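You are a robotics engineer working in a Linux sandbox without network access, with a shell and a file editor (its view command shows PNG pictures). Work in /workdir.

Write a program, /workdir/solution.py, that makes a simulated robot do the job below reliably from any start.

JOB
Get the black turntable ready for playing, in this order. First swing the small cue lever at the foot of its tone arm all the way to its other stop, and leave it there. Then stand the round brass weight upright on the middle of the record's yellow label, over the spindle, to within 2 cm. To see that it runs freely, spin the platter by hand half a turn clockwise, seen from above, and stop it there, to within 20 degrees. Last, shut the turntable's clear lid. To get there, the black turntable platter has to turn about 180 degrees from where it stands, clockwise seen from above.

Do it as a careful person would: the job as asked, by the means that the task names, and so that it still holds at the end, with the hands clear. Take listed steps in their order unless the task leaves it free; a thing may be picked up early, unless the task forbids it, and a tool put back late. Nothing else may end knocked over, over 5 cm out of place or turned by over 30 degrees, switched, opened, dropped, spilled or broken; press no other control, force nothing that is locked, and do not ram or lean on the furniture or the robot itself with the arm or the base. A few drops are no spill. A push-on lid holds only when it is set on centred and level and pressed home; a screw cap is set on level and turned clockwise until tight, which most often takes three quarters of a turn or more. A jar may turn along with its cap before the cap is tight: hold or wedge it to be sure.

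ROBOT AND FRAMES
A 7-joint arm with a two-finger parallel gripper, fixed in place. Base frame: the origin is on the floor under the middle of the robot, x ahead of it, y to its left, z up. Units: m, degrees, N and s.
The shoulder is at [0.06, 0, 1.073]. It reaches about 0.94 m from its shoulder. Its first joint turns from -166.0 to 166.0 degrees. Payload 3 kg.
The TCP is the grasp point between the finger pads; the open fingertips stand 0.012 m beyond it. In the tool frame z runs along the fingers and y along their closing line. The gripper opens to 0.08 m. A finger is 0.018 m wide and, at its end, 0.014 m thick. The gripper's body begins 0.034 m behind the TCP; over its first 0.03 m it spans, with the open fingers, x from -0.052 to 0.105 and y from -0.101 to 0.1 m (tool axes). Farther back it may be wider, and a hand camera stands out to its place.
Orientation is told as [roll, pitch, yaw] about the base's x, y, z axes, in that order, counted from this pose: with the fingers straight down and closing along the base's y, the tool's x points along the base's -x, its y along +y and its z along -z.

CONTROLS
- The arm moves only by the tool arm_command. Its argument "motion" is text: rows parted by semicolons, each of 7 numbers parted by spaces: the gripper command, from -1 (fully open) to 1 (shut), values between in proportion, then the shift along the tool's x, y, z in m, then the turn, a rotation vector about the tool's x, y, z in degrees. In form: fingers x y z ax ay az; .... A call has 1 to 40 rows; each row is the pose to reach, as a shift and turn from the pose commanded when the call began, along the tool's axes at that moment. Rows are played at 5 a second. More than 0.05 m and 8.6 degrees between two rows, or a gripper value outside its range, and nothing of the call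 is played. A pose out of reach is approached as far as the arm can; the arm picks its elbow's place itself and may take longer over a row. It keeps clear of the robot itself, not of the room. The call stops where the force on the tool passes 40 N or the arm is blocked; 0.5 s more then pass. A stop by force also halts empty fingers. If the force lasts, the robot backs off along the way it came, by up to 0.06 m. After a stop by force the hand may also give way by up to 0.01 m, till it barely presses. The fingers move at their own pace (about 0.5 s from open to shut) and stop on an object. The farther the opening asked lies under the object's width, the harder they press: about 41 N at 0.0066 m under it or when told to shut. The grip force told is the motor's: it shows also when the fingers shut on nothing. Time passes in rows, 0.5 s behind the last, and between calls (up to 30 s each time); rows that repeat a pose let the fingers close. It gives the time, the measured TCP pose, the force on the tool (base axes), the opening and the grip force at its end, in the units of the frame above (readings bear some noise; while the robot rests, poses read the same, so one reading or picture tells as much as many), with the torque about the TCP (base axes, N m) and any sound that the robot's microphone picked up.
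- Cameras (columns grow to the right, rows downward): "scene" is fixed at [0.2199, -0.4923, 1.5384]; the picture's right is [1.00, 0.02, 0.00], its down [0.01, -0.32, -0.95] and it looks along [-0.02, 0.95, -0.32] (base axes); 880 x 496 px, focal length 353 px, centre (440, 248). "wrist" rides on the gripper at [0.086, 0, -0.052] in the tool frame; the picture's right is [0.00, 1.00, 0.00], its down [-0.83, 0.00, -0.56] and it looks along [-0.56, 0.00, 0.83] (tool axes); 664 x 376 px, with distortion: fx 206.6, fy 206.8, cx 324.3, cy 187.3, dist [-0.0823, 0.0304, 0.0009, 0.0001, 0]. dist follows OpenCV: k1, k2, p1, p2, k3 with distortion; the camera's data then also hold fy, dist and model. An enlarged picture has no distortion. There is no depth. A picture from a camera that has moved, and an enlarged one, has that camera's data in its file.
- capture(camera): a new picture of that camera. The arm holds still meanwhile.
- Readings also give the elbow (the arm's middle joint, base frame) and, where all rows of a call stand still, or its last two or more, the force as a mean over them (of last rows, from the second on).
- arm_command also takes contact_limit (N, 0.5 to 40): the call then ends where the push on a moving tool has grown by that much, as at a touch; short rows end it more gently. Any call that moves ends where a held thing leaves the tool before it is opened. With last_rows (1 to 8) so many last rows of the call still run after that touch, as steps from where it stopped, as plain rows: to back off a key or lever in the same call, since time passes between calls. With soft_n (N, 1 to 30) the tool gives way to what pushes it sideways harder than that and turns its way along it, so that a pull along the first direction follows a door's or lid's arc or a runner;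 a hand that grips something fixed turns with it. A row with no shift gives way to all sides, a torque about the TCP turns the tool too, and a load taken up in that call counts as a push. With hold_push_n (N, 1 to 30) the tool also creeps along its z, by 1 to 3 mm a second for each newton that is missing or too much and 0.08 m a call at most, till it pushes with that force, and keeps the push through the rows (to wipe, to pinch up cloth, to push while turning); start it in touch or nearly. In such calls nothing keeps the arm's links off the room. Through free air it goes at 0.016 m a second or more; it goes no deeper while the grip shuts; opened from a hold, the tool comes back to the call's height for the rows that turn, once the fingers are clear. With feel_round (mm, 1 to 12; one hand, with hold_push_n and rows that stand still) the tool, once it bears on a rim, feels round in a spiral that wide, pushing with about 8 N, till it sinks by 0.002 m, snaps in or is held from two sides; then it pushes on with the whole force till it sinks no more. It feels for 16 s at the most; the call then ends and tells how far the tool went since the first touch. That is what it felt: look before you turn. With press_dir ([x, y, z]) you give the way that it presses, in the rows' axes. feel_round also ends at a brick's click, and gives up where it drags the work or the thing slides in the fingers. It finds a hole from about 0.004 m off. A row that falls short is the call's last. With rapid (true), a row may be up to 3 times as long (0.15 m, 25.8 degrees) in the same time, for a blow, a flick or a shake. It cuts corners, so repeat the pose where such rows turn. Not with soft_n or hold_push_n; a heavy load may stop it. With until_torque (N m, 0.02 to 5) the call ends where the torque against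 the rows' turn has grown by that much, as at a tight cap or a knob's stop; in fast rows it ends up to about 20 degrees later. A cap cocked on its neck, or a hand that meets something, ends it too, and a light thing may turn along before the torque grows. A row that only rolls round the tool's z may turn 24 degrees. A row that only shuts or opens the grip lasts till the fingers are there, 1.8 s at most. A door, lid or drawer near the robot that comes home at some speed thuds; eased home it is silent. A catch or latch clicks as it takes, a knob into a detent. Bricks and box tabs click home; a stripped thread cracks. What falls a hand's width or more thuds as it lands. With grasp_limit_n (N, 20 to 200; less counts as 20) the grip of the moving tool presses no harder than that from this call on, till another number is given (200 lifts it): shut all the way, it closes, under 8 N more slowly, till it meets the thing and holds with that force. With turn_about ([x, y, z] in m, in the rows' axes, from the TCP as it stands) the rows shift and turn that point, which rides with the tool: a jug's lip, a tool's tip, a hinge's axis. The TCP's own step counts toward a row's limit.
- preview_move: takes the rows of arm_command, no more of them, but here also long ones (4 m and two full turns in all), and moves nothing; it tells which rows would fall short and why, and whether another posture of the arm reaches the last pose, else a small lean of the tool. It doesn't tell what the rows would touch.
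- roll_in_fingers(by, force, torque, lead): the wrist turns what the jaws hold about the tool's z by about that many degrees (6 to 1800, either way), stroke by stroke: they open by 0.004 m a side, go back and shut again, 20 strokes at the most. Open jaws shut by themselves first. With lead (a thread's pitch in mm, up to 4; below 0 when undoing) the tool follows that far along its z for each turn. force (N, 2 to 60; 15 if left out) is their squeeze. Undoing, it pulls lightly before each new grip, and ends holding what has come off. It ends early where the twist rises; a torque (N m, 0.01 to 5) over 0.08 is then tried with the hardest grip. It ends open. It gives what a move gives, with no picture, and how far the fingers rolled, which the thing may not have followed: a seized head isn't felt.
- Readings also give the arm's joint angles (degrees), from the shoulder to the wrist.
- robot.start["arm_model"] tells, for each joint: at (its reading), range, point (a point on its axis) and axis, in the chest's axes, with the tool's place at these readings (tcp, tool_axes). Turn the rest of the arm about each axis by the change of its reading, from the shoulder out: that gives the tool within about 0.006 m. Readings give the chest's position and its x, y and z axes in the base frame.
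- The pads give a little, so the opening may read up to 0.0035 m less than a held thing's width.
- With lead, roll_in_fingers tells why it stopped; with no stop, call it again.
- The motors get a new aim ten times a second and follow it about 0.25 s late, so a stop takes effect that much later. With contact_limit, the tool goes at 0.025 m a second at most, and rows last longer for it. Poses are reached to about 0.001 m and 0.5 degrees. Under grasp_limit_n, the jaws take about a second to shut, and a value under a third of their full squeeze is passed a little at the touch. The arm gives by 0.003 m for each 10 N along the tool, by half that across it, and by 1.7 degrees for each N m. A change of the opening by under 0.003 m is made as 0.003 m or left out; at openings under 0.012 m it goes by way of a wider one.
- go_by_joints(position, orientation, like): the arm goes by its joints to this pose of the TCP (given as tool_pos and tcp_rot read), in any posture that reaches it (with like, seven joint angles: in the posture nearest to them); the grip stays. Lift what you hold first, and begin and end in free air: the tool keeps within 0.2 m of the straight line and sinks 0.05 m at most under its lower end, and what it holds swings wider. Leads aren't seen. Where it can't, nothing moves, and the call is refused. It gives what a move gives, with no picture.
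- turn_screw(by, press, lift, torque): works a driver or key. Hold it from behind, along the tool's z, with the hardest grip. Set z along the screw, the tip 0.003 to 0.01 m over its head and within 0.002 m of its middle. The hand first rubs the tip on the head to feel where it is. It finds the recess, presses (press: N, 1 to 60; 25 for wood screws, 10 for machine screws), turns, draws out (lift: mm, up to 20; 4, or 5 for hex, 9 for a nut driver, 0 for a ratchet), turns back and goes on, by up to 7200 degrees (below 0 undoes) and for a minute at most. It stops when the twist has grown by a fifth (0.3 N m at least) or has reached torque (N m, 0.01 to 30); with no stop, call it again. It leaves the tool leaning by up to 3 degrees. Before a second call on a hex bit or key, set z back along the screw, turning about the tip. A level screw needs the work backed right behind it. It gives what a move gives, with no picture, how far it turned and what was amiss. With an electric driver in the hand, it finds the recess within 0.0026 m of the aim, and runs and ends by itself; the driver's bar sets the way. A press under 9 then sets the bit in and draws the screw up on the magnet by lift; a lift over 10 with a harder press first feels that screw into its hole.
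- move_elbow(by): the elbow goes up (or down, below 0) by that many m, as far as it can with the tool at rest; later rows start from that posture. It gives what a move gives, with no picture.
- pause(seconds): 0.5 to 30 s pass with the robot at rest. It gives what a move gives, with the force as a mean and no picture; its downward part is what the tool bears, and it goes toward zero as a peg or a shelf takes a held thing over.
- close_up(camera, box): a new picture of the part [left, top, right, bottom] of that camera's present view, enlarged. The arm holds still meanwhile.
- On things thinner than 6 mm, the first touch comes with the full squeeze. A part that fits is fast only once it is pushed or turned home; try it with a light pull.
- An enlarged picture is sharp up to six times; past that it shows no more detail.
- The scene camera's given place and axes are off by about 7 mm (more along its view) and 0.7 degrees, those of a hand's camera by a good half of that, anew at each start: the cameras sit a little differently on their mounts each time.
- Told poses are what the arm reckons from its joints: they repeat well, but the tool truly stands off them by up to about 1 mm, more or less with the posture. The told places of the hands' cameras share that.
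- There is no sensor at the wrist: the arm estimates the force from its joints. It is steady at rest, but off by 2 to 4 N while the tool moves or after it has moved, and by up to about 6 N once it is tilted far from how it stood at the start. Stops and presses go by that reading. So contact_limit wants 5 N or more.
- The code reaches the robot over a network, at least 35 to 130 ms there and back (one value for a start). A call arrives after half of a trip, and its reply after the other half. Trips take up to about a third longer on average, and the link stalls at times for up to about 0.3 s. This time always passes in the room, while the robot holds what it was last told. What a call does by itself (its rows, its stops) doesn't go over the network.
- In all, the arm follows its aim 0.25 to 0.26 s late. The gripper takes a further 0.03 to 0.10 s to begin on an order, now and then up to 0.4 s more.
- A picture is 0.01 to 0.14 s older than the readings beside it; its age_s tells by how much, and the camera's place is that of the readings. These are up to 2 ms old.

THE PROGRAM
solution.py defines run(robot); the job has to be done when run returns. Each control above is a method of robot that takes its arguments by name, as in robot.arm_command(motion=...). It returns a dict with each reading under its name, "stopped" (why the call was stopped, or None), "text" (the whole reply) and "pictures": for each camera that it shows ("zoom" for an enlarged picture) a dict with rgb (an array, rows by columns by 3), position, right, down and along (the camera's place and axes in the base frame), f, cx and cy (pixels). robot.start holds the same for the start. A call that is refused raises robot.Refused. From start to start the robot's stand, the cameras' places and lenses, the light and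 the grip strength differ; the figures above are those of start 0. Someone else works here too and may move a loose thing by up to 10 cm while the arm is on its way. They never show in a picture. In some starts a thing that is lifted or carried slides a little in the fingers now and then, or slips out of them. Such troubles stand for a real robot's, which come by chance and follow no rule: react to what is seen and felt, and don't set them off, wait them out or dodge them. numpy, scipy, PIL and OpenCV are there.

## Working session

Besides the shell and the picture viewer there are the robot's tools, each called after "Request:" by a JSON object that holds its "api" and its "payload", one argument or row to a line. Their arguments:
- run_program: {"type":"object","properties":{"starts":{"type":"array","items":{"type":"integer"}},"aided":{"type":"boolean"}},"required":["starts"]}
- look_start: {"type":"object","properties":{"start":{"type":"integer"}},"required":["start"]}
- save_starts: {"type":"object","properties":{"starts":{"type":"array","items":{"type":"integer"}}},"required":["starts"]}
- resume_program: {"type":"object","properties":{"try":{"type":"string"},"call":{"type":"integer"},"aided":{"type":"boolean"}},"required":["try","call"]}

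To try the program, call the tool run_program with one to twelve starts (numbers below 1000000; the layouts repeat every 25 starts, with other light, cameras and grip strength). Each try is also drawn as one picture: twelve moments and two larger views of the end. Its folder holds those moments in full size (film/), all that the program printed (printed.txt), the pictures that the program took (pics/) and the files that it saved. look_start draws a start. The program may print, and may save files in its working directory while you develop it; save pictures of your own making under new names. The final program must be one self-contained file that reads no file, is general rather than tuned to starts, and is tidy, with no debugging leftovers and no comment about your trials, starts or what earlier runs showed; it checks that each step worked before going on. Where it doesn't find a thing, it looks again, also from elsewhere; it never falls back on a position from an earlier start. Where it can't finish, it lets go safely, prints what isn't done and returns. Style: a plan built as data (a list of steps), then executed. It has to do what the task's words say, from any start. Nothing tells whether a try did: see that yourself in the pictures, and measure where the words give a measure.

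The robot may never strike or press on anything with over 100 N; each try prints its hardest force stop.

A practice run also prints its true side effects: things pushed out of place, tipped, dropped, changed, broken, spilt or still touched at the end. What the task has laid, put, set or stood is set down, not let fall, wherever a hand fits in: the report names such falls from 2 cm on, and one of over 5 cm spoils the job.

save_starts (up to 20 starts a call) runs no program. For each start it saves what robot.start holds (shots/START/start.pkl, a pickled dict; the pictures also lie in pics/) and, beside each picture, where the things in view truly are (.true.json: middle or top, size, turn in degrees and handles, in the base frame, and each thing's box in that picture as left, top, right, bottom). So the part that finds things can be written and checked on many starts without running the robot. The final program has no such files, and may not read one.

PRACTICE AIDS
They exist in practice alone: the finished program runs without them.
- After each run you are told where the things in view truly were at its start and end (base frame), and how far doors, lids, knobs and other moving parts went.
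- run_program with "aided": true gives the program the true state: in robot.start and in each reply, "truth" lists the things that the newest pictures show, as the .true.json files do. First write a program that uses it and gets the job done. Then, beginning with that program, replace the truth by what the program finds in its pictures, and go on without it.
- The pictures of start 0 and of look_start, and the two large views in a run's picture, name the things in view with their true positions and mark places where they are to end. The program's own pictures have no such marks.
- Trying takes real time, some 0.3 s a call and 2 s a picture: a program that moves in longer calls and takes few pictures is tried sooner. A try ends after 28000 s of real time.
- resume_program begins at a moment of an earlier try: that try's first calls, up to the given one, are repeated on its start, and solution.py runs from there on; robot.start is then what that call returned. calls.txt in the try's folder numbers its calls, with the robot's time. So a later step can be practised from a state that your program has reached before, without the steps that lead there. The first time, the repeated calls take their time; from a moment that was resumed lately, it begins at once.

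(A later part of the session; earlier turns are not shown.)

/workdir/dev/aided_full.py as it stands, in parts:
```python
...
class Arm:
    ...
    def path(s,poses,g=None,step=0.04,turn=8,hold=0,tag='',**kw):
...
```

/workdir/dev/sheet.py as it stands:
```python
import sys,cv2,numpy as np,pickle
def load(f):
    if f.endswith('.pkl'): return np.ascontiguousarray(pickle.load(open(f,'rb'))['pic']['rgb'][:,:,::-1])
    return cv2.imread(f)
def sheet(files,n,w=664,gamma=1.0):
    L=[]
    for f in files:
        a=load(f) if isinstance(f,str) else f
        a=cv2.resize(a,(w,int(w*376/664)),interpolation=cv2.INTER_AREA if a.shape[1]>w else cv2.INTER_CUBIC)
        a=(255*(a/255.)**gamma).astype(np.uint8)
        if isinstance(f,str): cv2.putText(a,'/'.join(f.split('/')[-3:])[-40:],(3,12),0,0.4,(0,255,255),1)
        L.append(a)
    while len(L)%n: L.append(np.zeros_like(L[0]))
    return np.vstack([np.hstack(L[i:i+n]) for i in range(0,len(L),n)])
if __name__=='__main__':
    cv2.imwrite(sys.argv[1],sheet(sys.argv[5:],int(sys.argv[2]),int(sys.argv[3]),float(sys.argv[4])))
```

Request:
{"api": "run_program", "payload": {
  "starts": [141,142,143,144,145,146,147,148,149,150,151,152]
}}

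```text
start 141: the program ran to its end; ended at 164 s after 95 calls; force stops 0; side effects: none; picture: runs/032_start141/film.png
truly, at the start (base frame, m): brass weight middle [-0.015, 0.531, 0.986], turned -45.0 degrees; middle of the black turntable's record top [0.202, 0.561, 0.996], turned -45.0 degrees; black turntable platter middle [0.202, 0.561, 0.981], turned to -0.0 degrees (shut 0.0, open 360.0); turntable lid middle [0.361, 0.649, 1.188], turned to 75.0 degrees (shut 0.0, open 75.0)
truly, at the end (base frame, m): brass weight middle [0.202, 0.561, 1.016], turned 128.0 degrees; middle of the black turntable's record top [0.202, 0.561, 0.996], turned 133.0 degrees; black turntable platter middle [0.202, 0.561, 0.981], turned to 182.1 degrees (shut 0.0, open 360.0); turntable lid middle [0.224, 0.513, 1.028], turned to -0.0 degrees (shut 0.0, open 75.0)
truly, parts that move: black turntable platter turns from 0 (shut) to 360 (open) degrees: -0 at the start, -0.3 to 182.3 on the way, 182.1 at the end; turntable lid turns from 0 (shut) to 75 (open) degrees: 75 at the start, -0 to 75 on the way, -0 at the end; black turntable speed key slides from 0 (shut) to 2 (open) mm: -0 at the start, -0 to -0 on the way, -0 at the end; black turntable start key slides from 0 (shut) to 2 (open) mm: -0 at the start, -0 to -0 on the way, -0 at the end; black turntable arm tube turns from 0 (shut) to 14 (open) degrees: -0.1 at the start, -0.1 to 0.2 on the way, 0.2 at the end; black turntable tonearm turns from 0 (shut) to 51 (open) degrees: -0 at the start, -0 to -0 on the way, 0 at the end; stylus box lid turns from 0 (shut) to 105 (open) degrees: -0 at the start, -0 to -0 on the way, -0 at the end; disc tray slides from 0 (shut) to 150 (open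) mm: 0 at the start, 0 to 0 on the way, 0 at the end
The turntable is ready for playing.

start 142: the program ran to its end; ended at 152 s after 94 calls; force stops 0; side effects: none; picture: runs/032_start142/film.png
truly, at the start (base frame, m): brass weight middle [-0.015, 0.531, 0.986], turned -45.0 degrees; middle of the black turntable's record top [0.202, 0.561, 0.996], turned -45.0 degrees; black turntable platter middle [0.202, 0.561, 0.981], turned to -0.0 degrees (shut 0.0, open 360.0); turntable lid middle [0.361, 0.649, 1.188], turned to 75.0 degrees (shut 0.0, open 75.0)
truly, at the end (base frame, m): brass weight middle [0.202, 0.561, 1.016], turned 134.0 degrees; middle of the black turntable's record top [0.202, 0.561, 0.996], turned 134.0 degrees; black turntable platter middle [0.202, 0.561, 0.981], turned to 180.7 degrees (shut 0.0, open 360.0); turntable lid middle [0.224, 0.513, 1.028], turned to -0.0 degrees (shut 0.0, open 75.0)
truly, parts that move: black turntable platter turns from 0 (shut) to 360 (open) degrees: -0 at the start, -0 to 180.7 on the way, 180.7 at the end; turntable lid turns from 0 (shut) to 75 (open) degrees: 75 at the start, -0 to 75 on the way, -0 at the end; black turntable cue lever turns from 0 (shut) to 50 (open) degrees: -0 at the start, -0 to 50 on the way, 49.9 at the end; black turntable speed key slides from 0 (shut) to 2 (open) mm: -0 at the start, -0 to -0 on the way, -0 at the end; black turntable start key slides from 0 (shut) to 2 (open) mm: -0 at the start, -0 to -0 on the way, -0 at the end; black turntable arm tube turns from 0 (shut) to 14 (open) degrees: -0.1 at the start, -0.1 to 0.2 on the way, 0.2 at the end; black turntable tonearm turns from 0 (shut) to 51 (open) degrees: -0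 at the start, -0 to -0 on the way, 0 at the end; stylus box lid turns from 0 (shut) to 105 (open) degrees: -0 at the start, -0 to -0 on the way, -0 at the end
The turntable is ready for playing.

start 143: the program ran to its end; ended at 159 s after 95 calls; force stops 0; side effects: none; picture: runs/032_start143/film.png
truly, at the start (base frame, m): black turntable cue lever middle [0.394, 0.428, 0.985], turned to -0.0 degrees (shut 0.0, open 50.0); brass weight middle [-0.015, 0.531, 0.986], turned -45.0 degrees; middle of the black turntable's record top [0.202, 0.561, 0.996], turned -45.0 degrees; black turntable platter middle [0.202, 0.561, 0.981], turned to -0.0 degrees (shut 0.0, open 360.0); turntable lid middle [0.361, 0.649, 1.188], turned to 75.0 degrees (shut 0.0, open 75.0); fir cone middle [0.657, -0.09, 0.967], turned -51.0 degrees
truly, at the end (base frame, m): brass weight middle [0.203, 0.561, 1.016], turned 130.0 degrees; middle of the black turntable's record top [0.202, 0.561, 0.996], turned 135.0 degrees; black turntable platter middle [0.202, 0.561, 0.981], turned to 179.9 degrees (shut 0.0, open 360.0); turntable lid middle [0.224, 0.513, 1.028], turned to -0.0 degrees (shut 0.0, open 75.0)
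truly, parts that move: black turntable cue lever turns from 0 (shut) to 50 (open) degrees: -0 at the start, -0 to 50 on the way, 49.9 at the end; black turntable platter turns from 0 (shut) to 360 (open) degrees: -0 at the start, -0.1 to 180 on the way, 179.9 at the end; turntable lid turns from 0 (shut) to 75 (open) degrees: 75 at the start, -0 to 75 on the way, -0 at the end; black turntable speed key slides from 0 (shut) to 2 (open) mm: -0 at the start, -0 to -0 on the way, -0 at the end; black turntable start key slides from 0 (shut) to 2 (open) mm: -0 at the start, -0 to -0 on the way, -0 at the end; black turntable arm tube turns from 0 (shut) to 14 (open) degrees: -0.1 at the start, -0.1 to 0.2 on the way, 0.2 at the end; black turntable tonearm turns from 0 (shut) to 51 (open) degrees: -0 at the start, -0 to -0 on the way, 0 at the end; stylus box lid turns from 0 (shut) to 105 (open) degrees: -0 at the start, -0 to -0 on the way, -0 at the end
The turntable is ready for playing.

start 144: the program ran to its end; ended at 166 s after 98 calls; force stops 0; side effects: none; picture: runs/032_start144/film.png
truly, at the start (base frame, m): brass weight middle [-0.015, 0.531, 0.986], turned -45.0 degrees; middle of the black turntable's record top [0.202, 0.562, 0.996], turned -45.0 degrees; black turntable platter middle [0.202, 0.562, 0.981], turned to -0.0 degrees (shut 0.0, open 360.0); turntable lid middle [0.361, 0.65, 1.188], turned to 75.0 degrees (shut 0.0, open 75.0)
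truly, at the end (base frame, m): brass weight middle [0.201, 0.561, 1.016], turned 137.0 degrees; middle of the black turntable's record top [0.202, 0.562, 0.996], turned 136.0 degrees; black turntable platter middle [0.202, 0.562, 0.981], turned to 178.6 degrees (shut 0.0, open 360.0); turntable lid middle [0.224, 0.513, 1.028], turned to -0.0 degrees (shut 0.0, open 75.0)
truly, parts that move: black turntable platter turns from 0 (shut) to 360 (open) degrees: -0 at the start, -0 to 178.6 on the way, 178.6 at the end; turntable lid turns from 0 (shut) to 75 (open) degrees: 75 at the start, -0 to 75 on the way, -0 at the end; black turntable speed key slides from 0 (shut) to 2 (open) mm: -0 at the start, -0 to -0 on the way, -0 at the end; black turntable start key slides from 0 (shut) to 2 (open) mm: -0 at the start, -0 to -0 on the way, -0 at the end; black turntable arm tube turns from 0 (shut) to 14 (open) degrees: -0.1 at the start, -0.1 to 0.2 on the way, 0.2 at the end; black turntable tonearm turns from 0 (shut) to 51 (open) degrees: -0 at the start, -0 to -0 on the way, 0 at the end; stylus box lid turns from 0 (shut) to 105 (open) degrees: -0 at the start, -0 to -0 on the way, -0 at the end; disc tray slides from 0 (shut) to 150 (open) mm: 0 at the start, 0 to 0 on the way, 0 at the end
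The turntable is ready for playing.

start 145: the program ran to its end; ended at 155 s after 95 calls; force stops 0; side effects: none; picture: runs/032_start145/film.png
truly, at the start (base frame, m): brass weight middle [-0.015, 0.531, 0.986], turned -45.0 degrees; middle of the black turntable's record top [0.202, 0.561, 0.996], turned -45.0 degrees; black turntable platter middle [0.202, 0.561, 0.981], turned to -0.0 degrees (shut 0.0, open 360.0); turntable lid middle [0.361, 0.649, 1.188], turned to 75.0 degrees (shut 0.0, open 75.0)
truly, at the end (base frame, m): brass weight middle [0.202, 0.561, 1.016], turned 135.0 degrees; middle of the black turntable's record top [0.202, 0.561, 0.996], turned 135.0 degrees; black turntable platter middle [0.202, 0.561, 0.981], turned to 180.2 degrees (shut 0.0, open 360.0); turntable lid middle [0.224, 0.513, 1.028], turned to -0.0 degrees (shut 0.0, open 75.0)
truly, parts that move: black turntable platter turns from 0 (shut) to 360 (open) degrees: -0 at the start, -0 to 180.8 on the way, 180.2 at the end; turntable lid turns from 0 (shut) to 75 (open) degrees: 75 at the start, -0 to 75 on the way, -0 at the end; black turntable speed key slides from 0 (shut) to 2 (open) mm: -0 at the start, -0 to -0 on the way, -0 at the end; black turntable start key slides from 0 (shut) to 2 (open) mm: -0 at the start, -0 to -0 on the way, -0 at the end; black turntable arm tube turns from 0 (shut) to 14 (open) degrees: -0.1 at the start, -0.1 to 0.2 on the way, 0.2 at the end; black turntable tonearm turns from 0 (shut) to 51 (open) degrees: -0 at the start, -0 to -0 on the way, 0 at the end; stylus box lid turns from 0 (shut) to 105 (open) degrees: -0 at the start, -0 to -0 on the way, -0 at the end; disc tray slides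 from 0 (shut) to 150 (open) mm: 0 at the start, 0 to 0 on the way, 0 at the end
The turntable is ready for playing.

start 146: the program ran to its end; ended at 156 s after 95 calls; force stops 0; side effects: none; picture: runs/032_start146/film.png
truly, at the start (base frame, m): brass weight middle [-0.015, 0.531, 0.986], turned -45.0 degrees; middle of the black turntable's record top [0.202, 0.562, 0.996], turned -45.0 degrees; black turntable platter middle [0.202, 0.562, 0.981], turned to -0.0 degrees (shut 0.0, open 360.0); turntable lid middle [0.361, 0.65, 1.188], turned to 75.0 degrees (shut 0.0, open 75.0)
truly, at the end (base frame, m): brass weight middle [0.201, 0.561, 1.016], turned 135.0 degrees; middle of the black turntable's record top [0.202, 0.562, 0.996], turned 136.0 degrees; black turntable platter middle [0.202, 0.562, 0.981], turned to 179.5 degrees (shut 0.0, open 360.0); turntable lid middle [0.224, 0.513, 1.028], turned to -0.0 degrees (shut 0.0, open 75.0)
truly, parts that move: black turntable platter turns from 0 (shut) to 360 (open) degrees: -0 at the start, -0.1 to 179.5 on the way, 179.5 at the end; turntable lid turns from 0 (shut) to 75 (open) degrees: 75 at the start, -0 to 75 on the way, -0 at the end; black turntable speed key slides from 0 (shut) to 2 (open) mm: -0 at the start, -0 to -0 on the way, -0 at the end; black turntable start key slides from 0 (shut) to 2 (open) mm: -0 at the start, -0 to -0 on the way, -0 at the end; black turntable arm tube turns from 0 (shut) to 14 (open) degrees: -0.1 at the start, -0.1 to 0.2 on the way, 0.2 at the end; black turntable tonearm turns from 0 (shut) to 51 (open) degrees: -0 at the start, -0 to -0 on the way, 0 at the end; stylus box lid turns from 0 (shut) to 105 (open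) degrees: -0 at the start, -0 to -0 on the way, -0 at the end; disc tray slides from 0 (shut) to 150 (open) mm: 0 at the start, 0 to 0 on the way, 0 at the end
The turntable is ready for playing.

start 147: the program ran to its end; ended at 155 s after 96 calls; force stops 0; side effects: none; picture: runs/032_start147/film.png
truly, at the start (base frame, m): brass weight middle [-0.015, 0.531, 0.986], turned -45.0 degrees; middle of the black turntable's record top [0.202, 0.561, 0.996], turned -45.0 degrees; black turntable platter middle [0.202, 0.561, 0.981], turned to -0.0 degrees (shut 0.0, open 360.0); turntable lid middle [0.361, 0.649, 1.188], turned to 75.0 degrees (shut 0.0, open 75.0)
truly, at the end (base frame, m): brass weight middle [0.203, 0.562, 1.016], turned 134.0 degrees; middle of the black turntable's record top [0.202, 0.561, 0.996], turned 134.0 degrees; black turntable platter middle [0.202, 0.561, 0.981], turned to 181.2 degrees (shut 0.0, open 360.0); turntable lid middle [0.224, 0.513, 1.028], turned to -0.0 degrees (shut 0.0, open 75.0)
truly, parts that move: black turntable platter turns from 0 (shut) to 360 (open) degrees: -0 at the start, -0.2 to 181.5 on the way, 181.2 at the end; turntable lid turns from 0 (shut) to 75 (open) degrees: 75 at the start, -0 to 75 on the way, -0 at the end; black turntable speed key slides from 0 (shut) to 2 (open) mm: -0 at the start, -0 to -0 on the way, -0 at the end; black turntable start key slides from 0 (shut) to 2 (open) mm: -0 at the start, -0 to -0 on the way, -0 at the end; black turntable arm tube turns from 0 (shut) to 14 (open) degrees: -0.1 at the start, -0.1 to 0.2 on the way, 0.2 at the end; black turntable tonearm turns from 0 (shut) to 51 (open) degrees: -0 at the start,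 -0 to -0 on the way, 0 at the end; stylus box lid turns from 0 (shut) to 105 (open) degrees: -0 at the start, -0 to -0 on the way, -0 at the end; disc tray slides from 0 (shut) to 150 (open) mm: 0 at the start, 0 to 0 on the way, 0 at the end
The turntable is ready for playing.

start 148: the program ran to its end; ended at 159 s after 94 calls; force stops 0; side effects: none; picture: runs/032_start148/film.png
truly, at the start (base frame, m): brass weight middle [-0.015, 0.531, 0.986], turned -45.0 degrees; middle of the black turntable's record top [0.202, 0.562, 0.996], turned -45.0 degrees; black turntable platter middle [0.202, 0.562, 0.981], turned to -0.0 degrees (shut 0.0, open 360.0); turntable lid middle [0.361, 0.65, 1.188], turned to 75.0 degrees (shut 0.0, open 75.0)
truly, at the end (base frame, m): brass weight middle [0.203, 0.562, 1.016], turned 134.0 degrees; middle of the black turntable's record top [0.202, 0.562, 0.996], turned 134.0 degrees; black turntable platter middle [0.202, 0.562, 0.981], turned to 181.0 degrees (shut 0.0, open 360.0); turntable lid middle [0.224, 0.513, 1.028], turned to -0.0 degrees (shut 0.0, open 75.0)
truly, parts that move: black turntable platter turns from 0 (shut) to 360 (open) degrees: -0 at the start, -0.1 to 181.3 on the way, 181 at the end; turntable lid turns from 0 (shut) to 75 (open) degrees: 75 at the start, -0 to 75 on the way, -0 at the end; black turntable speed key slides from 0 (shut) to 2 (open) mm: -0 at the start, -0 to -0 on the way, -0 at the end; black turntable start key slides from 0 (shut) to 2 (open) mm: -0 at the start, -0 to -0 on the way, -0 at the end; black turntable arm tube turns from 0 (shut) to 14 (open) degrees: -0.1 at the start, -0.1 to 0.2 on the way, 0.2 at the end; black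 turntable tonearm turns from 0 (shut) to 51 (open) degrees: -0 at the start, -0 to -0 on the way, 0 at the end; stylus box lid turns from 0 (shut) to 105 (open) degrees: -0 at the start, -0 to -0 on the way, -0 at the end; disc tray slides from 0 (shut) to 150 (open) mm: 0 at the start, 0 to 0 on the way, 0 at the end
The turntable is ready for playing.

start 149: the program ran to its end; ended at 153 s after 95 calls; force stops 1, the hardest at 40 N; side effects: none; picture: runs/032_start149/film.png
truly, at the start (base frame, m): brass weight middle [-0.015, 0.531, 0.986], turned -45.0 degrees; middle of the black turntable's record top [0.202, 0.561, 0.996], turned -45.0 degrees; black turntable platter middle [0.202, 0.561, 0.981], turned to -0.0 degrees (shut 0.0, open 360.0); turntable lid middle [0.361, 0.649, 1.188], turned to 75.0 degrees (shut 0.0, open 75.0)
truly, at the end (base frame, m): brass weight middle [0.202, 0.562, 1.016], turned 132.0 degrees; middle of the black turntable's record top [0.202, 0.561, 0.996], turned 134.0 degrees; black turntable platter middle [0.202, 0.561, 0.981], turned to 181.0 degrees (shut 0.0, open 360.0); turntable lid middle [0.224, 0.513, 1.028], turned to -0.0 degrees (shut 0.0, open 75.0)
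truly, parts that move: black turntable platter turns from 0 (shut) to 360 (open) degrees: -0 at the start, -0.1 to 181 on the way, 181 at the end; turntable lid turns from 0 (shut) to 75 (open) degrees: 75 at the start, -0 to 75 on the way, -0 at the end; black turntable speed key slides from 0 (shut) to 2 (open) mm: -0 at the start, -0 to -0 on the way, -0 at the end; black turntable start key slides from 0 (shut) to 2 (open) mm: -0 at the start, -0 to -0 on the way, -0 at the end; black turntable arm tube turns from 0 (shut) to 14 (open) degrees: -0.1 at the start, -0.1 to 0.2 on the way, 0.2 at the end; black turntable tonearm turns from 0 (shut) to 51 (open) degrees: -0 at the start, -0 to -0 on the way, 0 at the end; stylus box lid turns from 0 (shut) to 105 (open) degrees: -0 at the start, -0 to -0 on the way, -0 at the end; disc tray slides from 0 (shut) to 150 (open) mm: 0 at the start, 0 to 0 on the way, 0 at the end
The turntable is ready for playing.

start 150: the program ran to its end; ended at 166 s after 105 calls; force stops 0; side effects: none; picture: runs/032_start150/film.png
truly, at the start (base frame, m): black turntable cue lever middle [0.394, 0.499, 0.985], turned to -0.0 degrees (shut 0.0, open 50.0); brass weight middle [-0.015, 0.602, 0.986], turned -45.0 degrees; middle of the black turntable's record top [0.202, 0.632, 0.996], turned -45.0 degrees; black turntable platter middle [0.202, 0.632, 0.981], turned to -0.0 degrees (shut 0.0, open 360.0); turntable lid middle [0.361, 0.72, 1.188], turned to 75.0 degrees (shut 0.0, open 75.0); fir cone middle [0.657, -0.019, 0.967], turned -51.0 degrees; fir cone middle [0.71, -0.146, 0.965], turned 121.0 degrees
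truly, at the end (base frame, m): brass weight middle [0.202, 0.632, 1.016], turned 135.0 degrees; middle of the black turntable's record top [0.202, 0.632, 0.996], turned 135.0 degrees; black turntable platter middle [0.202, 0.632, 0.981], turned to 179.8 degrees (shut 0.0, open 360.0); turntable lid middle [0.224, 0.583, 1.028], turned to -0.0 degrees (shut 0.0, open 75.0)
truly, parts that move: black turntable cue lever turns from 0 (shut) to 50 (open) degrees: -0 at the start, -0 to 50 on the way, 49.9 at the end; black turntable platter turns from 0 (shut) to 360 (open) degrees: -0 at the start, -0 to 179.8 on the way, 179.8 at the end; turntable lid turns from 0 (shut) to 75 (open) degrees: 75 at the start, -0 to 75 on the way, -0 at the end; black turntable speed key slides from 0 (shut) to 2 (open) mm: -0 at the start, -0 to -0 on the way, -0 at the end; black turntable start key slides from 0 (shut) to 2 (open) mm: -0 at the start, -0 to -0 on the way, -0 at the end; black turntable arm tube turns from 0 (shut) to 14 (open) degrees: -0.1 at the start, -0.1 to 0.2 on the way, 0.2 at the end; black turntable tonearm turns from 0 (shut) to 51 (open) degrees: -0 at the start, -0 to -0 on the way, 0 at the end; stylus box lid turns from 0 (shut) to 105 (open) degrees: -0 at the start, -0 to -0 on the way, -0 at the end
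The turntable is ready for playing.

start 151: the program ran to its end; ended at 156 s after 94 calls; force stops 0; side effects: none; picture: runs/032_start151/film.png
truly, at the start (base frame, m): brass weight middle [0.021, 0.496, 0.986], turned -45.0 degrees; middle of the black turntable's record top [0.238, 0.526, 0.996], turned -45.0 degrees; black turntable platter middle [0.238, 0.526, 0.981], turned to -0.0 degrees (shut 0.0, open 360.0); turntable lid middle [0.396, 0.614, 1.188], turned to 75.0 degrees (shut 0.0, open 75.0)
truly, at the end (base frame, m): brass weight middle [0.237, 0.526, 1.016], turned 136.0 degrees; middle of the black turntable's record top [0.238, 0.526, 0.996], turned 136.0 degrees; black turntable platter middle [0.238, 0.526, 0.981], turned to 178.7 degrees (shut 0.0, open 360.0); turntable lid middle [0.26, 0.477, 1.028], turned to -0.0 degrees (shut 0.0, open 75.0)
truly, parts that move: black turntable platter turns from 0 (shut) to 360 (open) degrees: -0 at the start, -0.2 to 179 on the way, 178.7 at the end; turntable lid turns from 0 (shut) to 75 (open) degrees: 75 at the start, -0 to 75 on the way, -0 at the end; black turntable speed key slides from 0 (shut) to 2 (open) mm: -0 at the start, -0 to -0 on the way, -0 at the end; black turntable start key slides from 0 (shut) to 2 (open) mm: -0 at the start, -0 to -0 on the way, -0 at the end; black turntable arm tube turns from 0 (shut) to 14 (open) degrees: -0.1 at the start, -0.1 to 0.2 on the way, 0.2 at the end; black turntable tonearm turns from 0 (shut) to 51 (open) degrees: -0 at the start, -0 to -0 on the way, 0 at the end; stylus box lid turns from 0 (shut) to 105 (open) degrees: -0 at the start, -0 to -0 on the way, -0 at the end; disc tray slides from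 0 (shut) to 150 (open) mm: 0 at the start, 0 to 0 on the way, 0 at the end
The turntable is ready for playing.

start 152: the program ran to its end; ended at 156 s after 94 calls; force stops 0; side effects: none; picture: runs/032_start152/film.png
truly, at the start (base frame, m): brass weight middle [-0.015, 0.531, 0.986], turned -45.0 degrees; middle of the black turntable's record top [0.202, 0.561, 0.996], turned -45.0 degrees; black turntable platter middle [0.202, 0.561, 0.981], turned to -0.0 degrees (shut 0.0, open 360.0); turntable lid middle [0.361, 0.649, 1.188], turned to 75.0 degrees (shut 0.0, open 75.0)
truly, at the end (base frame, m): brass weight middle [0.203, 0.561, 1.016], turned 134.0 degrees; middle of the black turntable's record top [0.202, 0.561, 0.996], turned 134.0 degrees; black turntable platter middle [0.202, 0.561, 0.981], turned to 180.6 degrees (shut 0.0, open 360.0); turntable lid middle [0.224, 0.513, 1.028], turned to -0.0 degrees (shut 0.0, open 75.0)
truly, parts that move: black turntable platter turns from 0 (shut) to 360 (open) degrees: -0 at the start, -0 to 180.6 on the way, 180.6 at the end; turntable lid turns from 0 (shut) to 75 (open) degrees: 75 at the start, -0 to 75 on the way, -0 at the end; black turntable speed key slides from 0 (shut) to 2 (open) mm: -0 at the start, -0 to -0 on the way, -0 at the end; black turntable start key slides from 0 (shut) to 2 (open) mm: -0 at the start, -0 to -0 on the way, -0 at the end; black turntable arm tube turns from 0 (shut) to 14 (open) degrees: -0.1 at the start, -0.1 to 0.2 on the way, 0.2 at the end; black turntable tonearm turns from 0 (shut) to 51 (open) degrees: -0 at the start, -0 to -0 on the way, 0 at the end; stylus box lid turns from 0 (shut) to 105 (open) degrees: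 -0 at the start, -0 to -0 on the way, -0 at the end; disc tray slides from 0 (shut) to 150 (open) mm: 0 at the start, 0 to 0 on the way, 0 at the end
The turntable is ready for playing.
```

```bash
cd /workdir && md5sum solution.py dev/final_a.py && ls runs/032_start149 && grep -il "left the tool" runs/029*/* runs/031*/* runs/032*/* 2>/dev/null; cat runs/029*/printed.txt runs/031*/printed.txt runs/032*/printed.txt | sort | uniq -c; echo; sed -n '34,46p' runs/032_start149/calls.txt | cut -c1-150; echo; sed -n '34,44p' runs/032_start147/calls.txt | cut -c1-150; python - <<'EOF'
import glob,sys,cv2
sys.path.insert(0,'dev')
from sheet import sheet
F=[]
for r in ['032_start143','031_start109']+[f'032_start{s}' for s in (141,144,145,146,147,148,149,151,152)]:
    z=sorted(glob.glob(f'runs/{r}/pics/*zoom*.png'))
    F+=z[7:8]
cv2.imwrite('lever_check2.png',sheet(F,4,280,0.6))
EOF
```

```text
713b85318e9bbe7d804acfe71e43853f  solution.py
713b85318e9bbe7d804acfe71e43853f  dev/final_a.py
calls.txt
film
film.png
pics
printed.txt
solution.py
     25 The turntable is ready for playing.

34 43.5 s arm_command
35 43.5 s close_up
36 45.3 s arm_command
37 47.7 s arm_command
38 48.6 s arm_command
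39 50.1 s arm_command
40 51.7 s arm_command
41 51.7 s close_up
42 55.6 s arm_command
43 55.7 s close_up
44 57.0 s arm_command
45 59.2 s arm_command
46 60.7 s arm_command

34 43.5 s arm_command
35 43.6 s close_up
36 45.3 s arm_command
37 47.6 s arm_command
38 49.4 s arm_command
39 51.0 s arm_command
40 51.0 s close_up
41 54.8 s arm_command
42 54.9 s close_up
43 56.4 s arm_command
44 58.4 s arm_command
```

View /workdir/lever_check2.png

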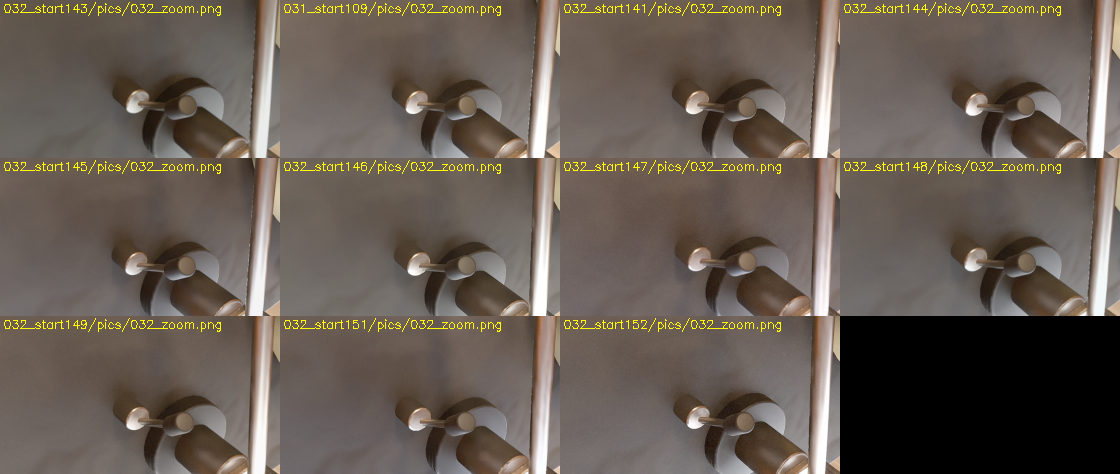

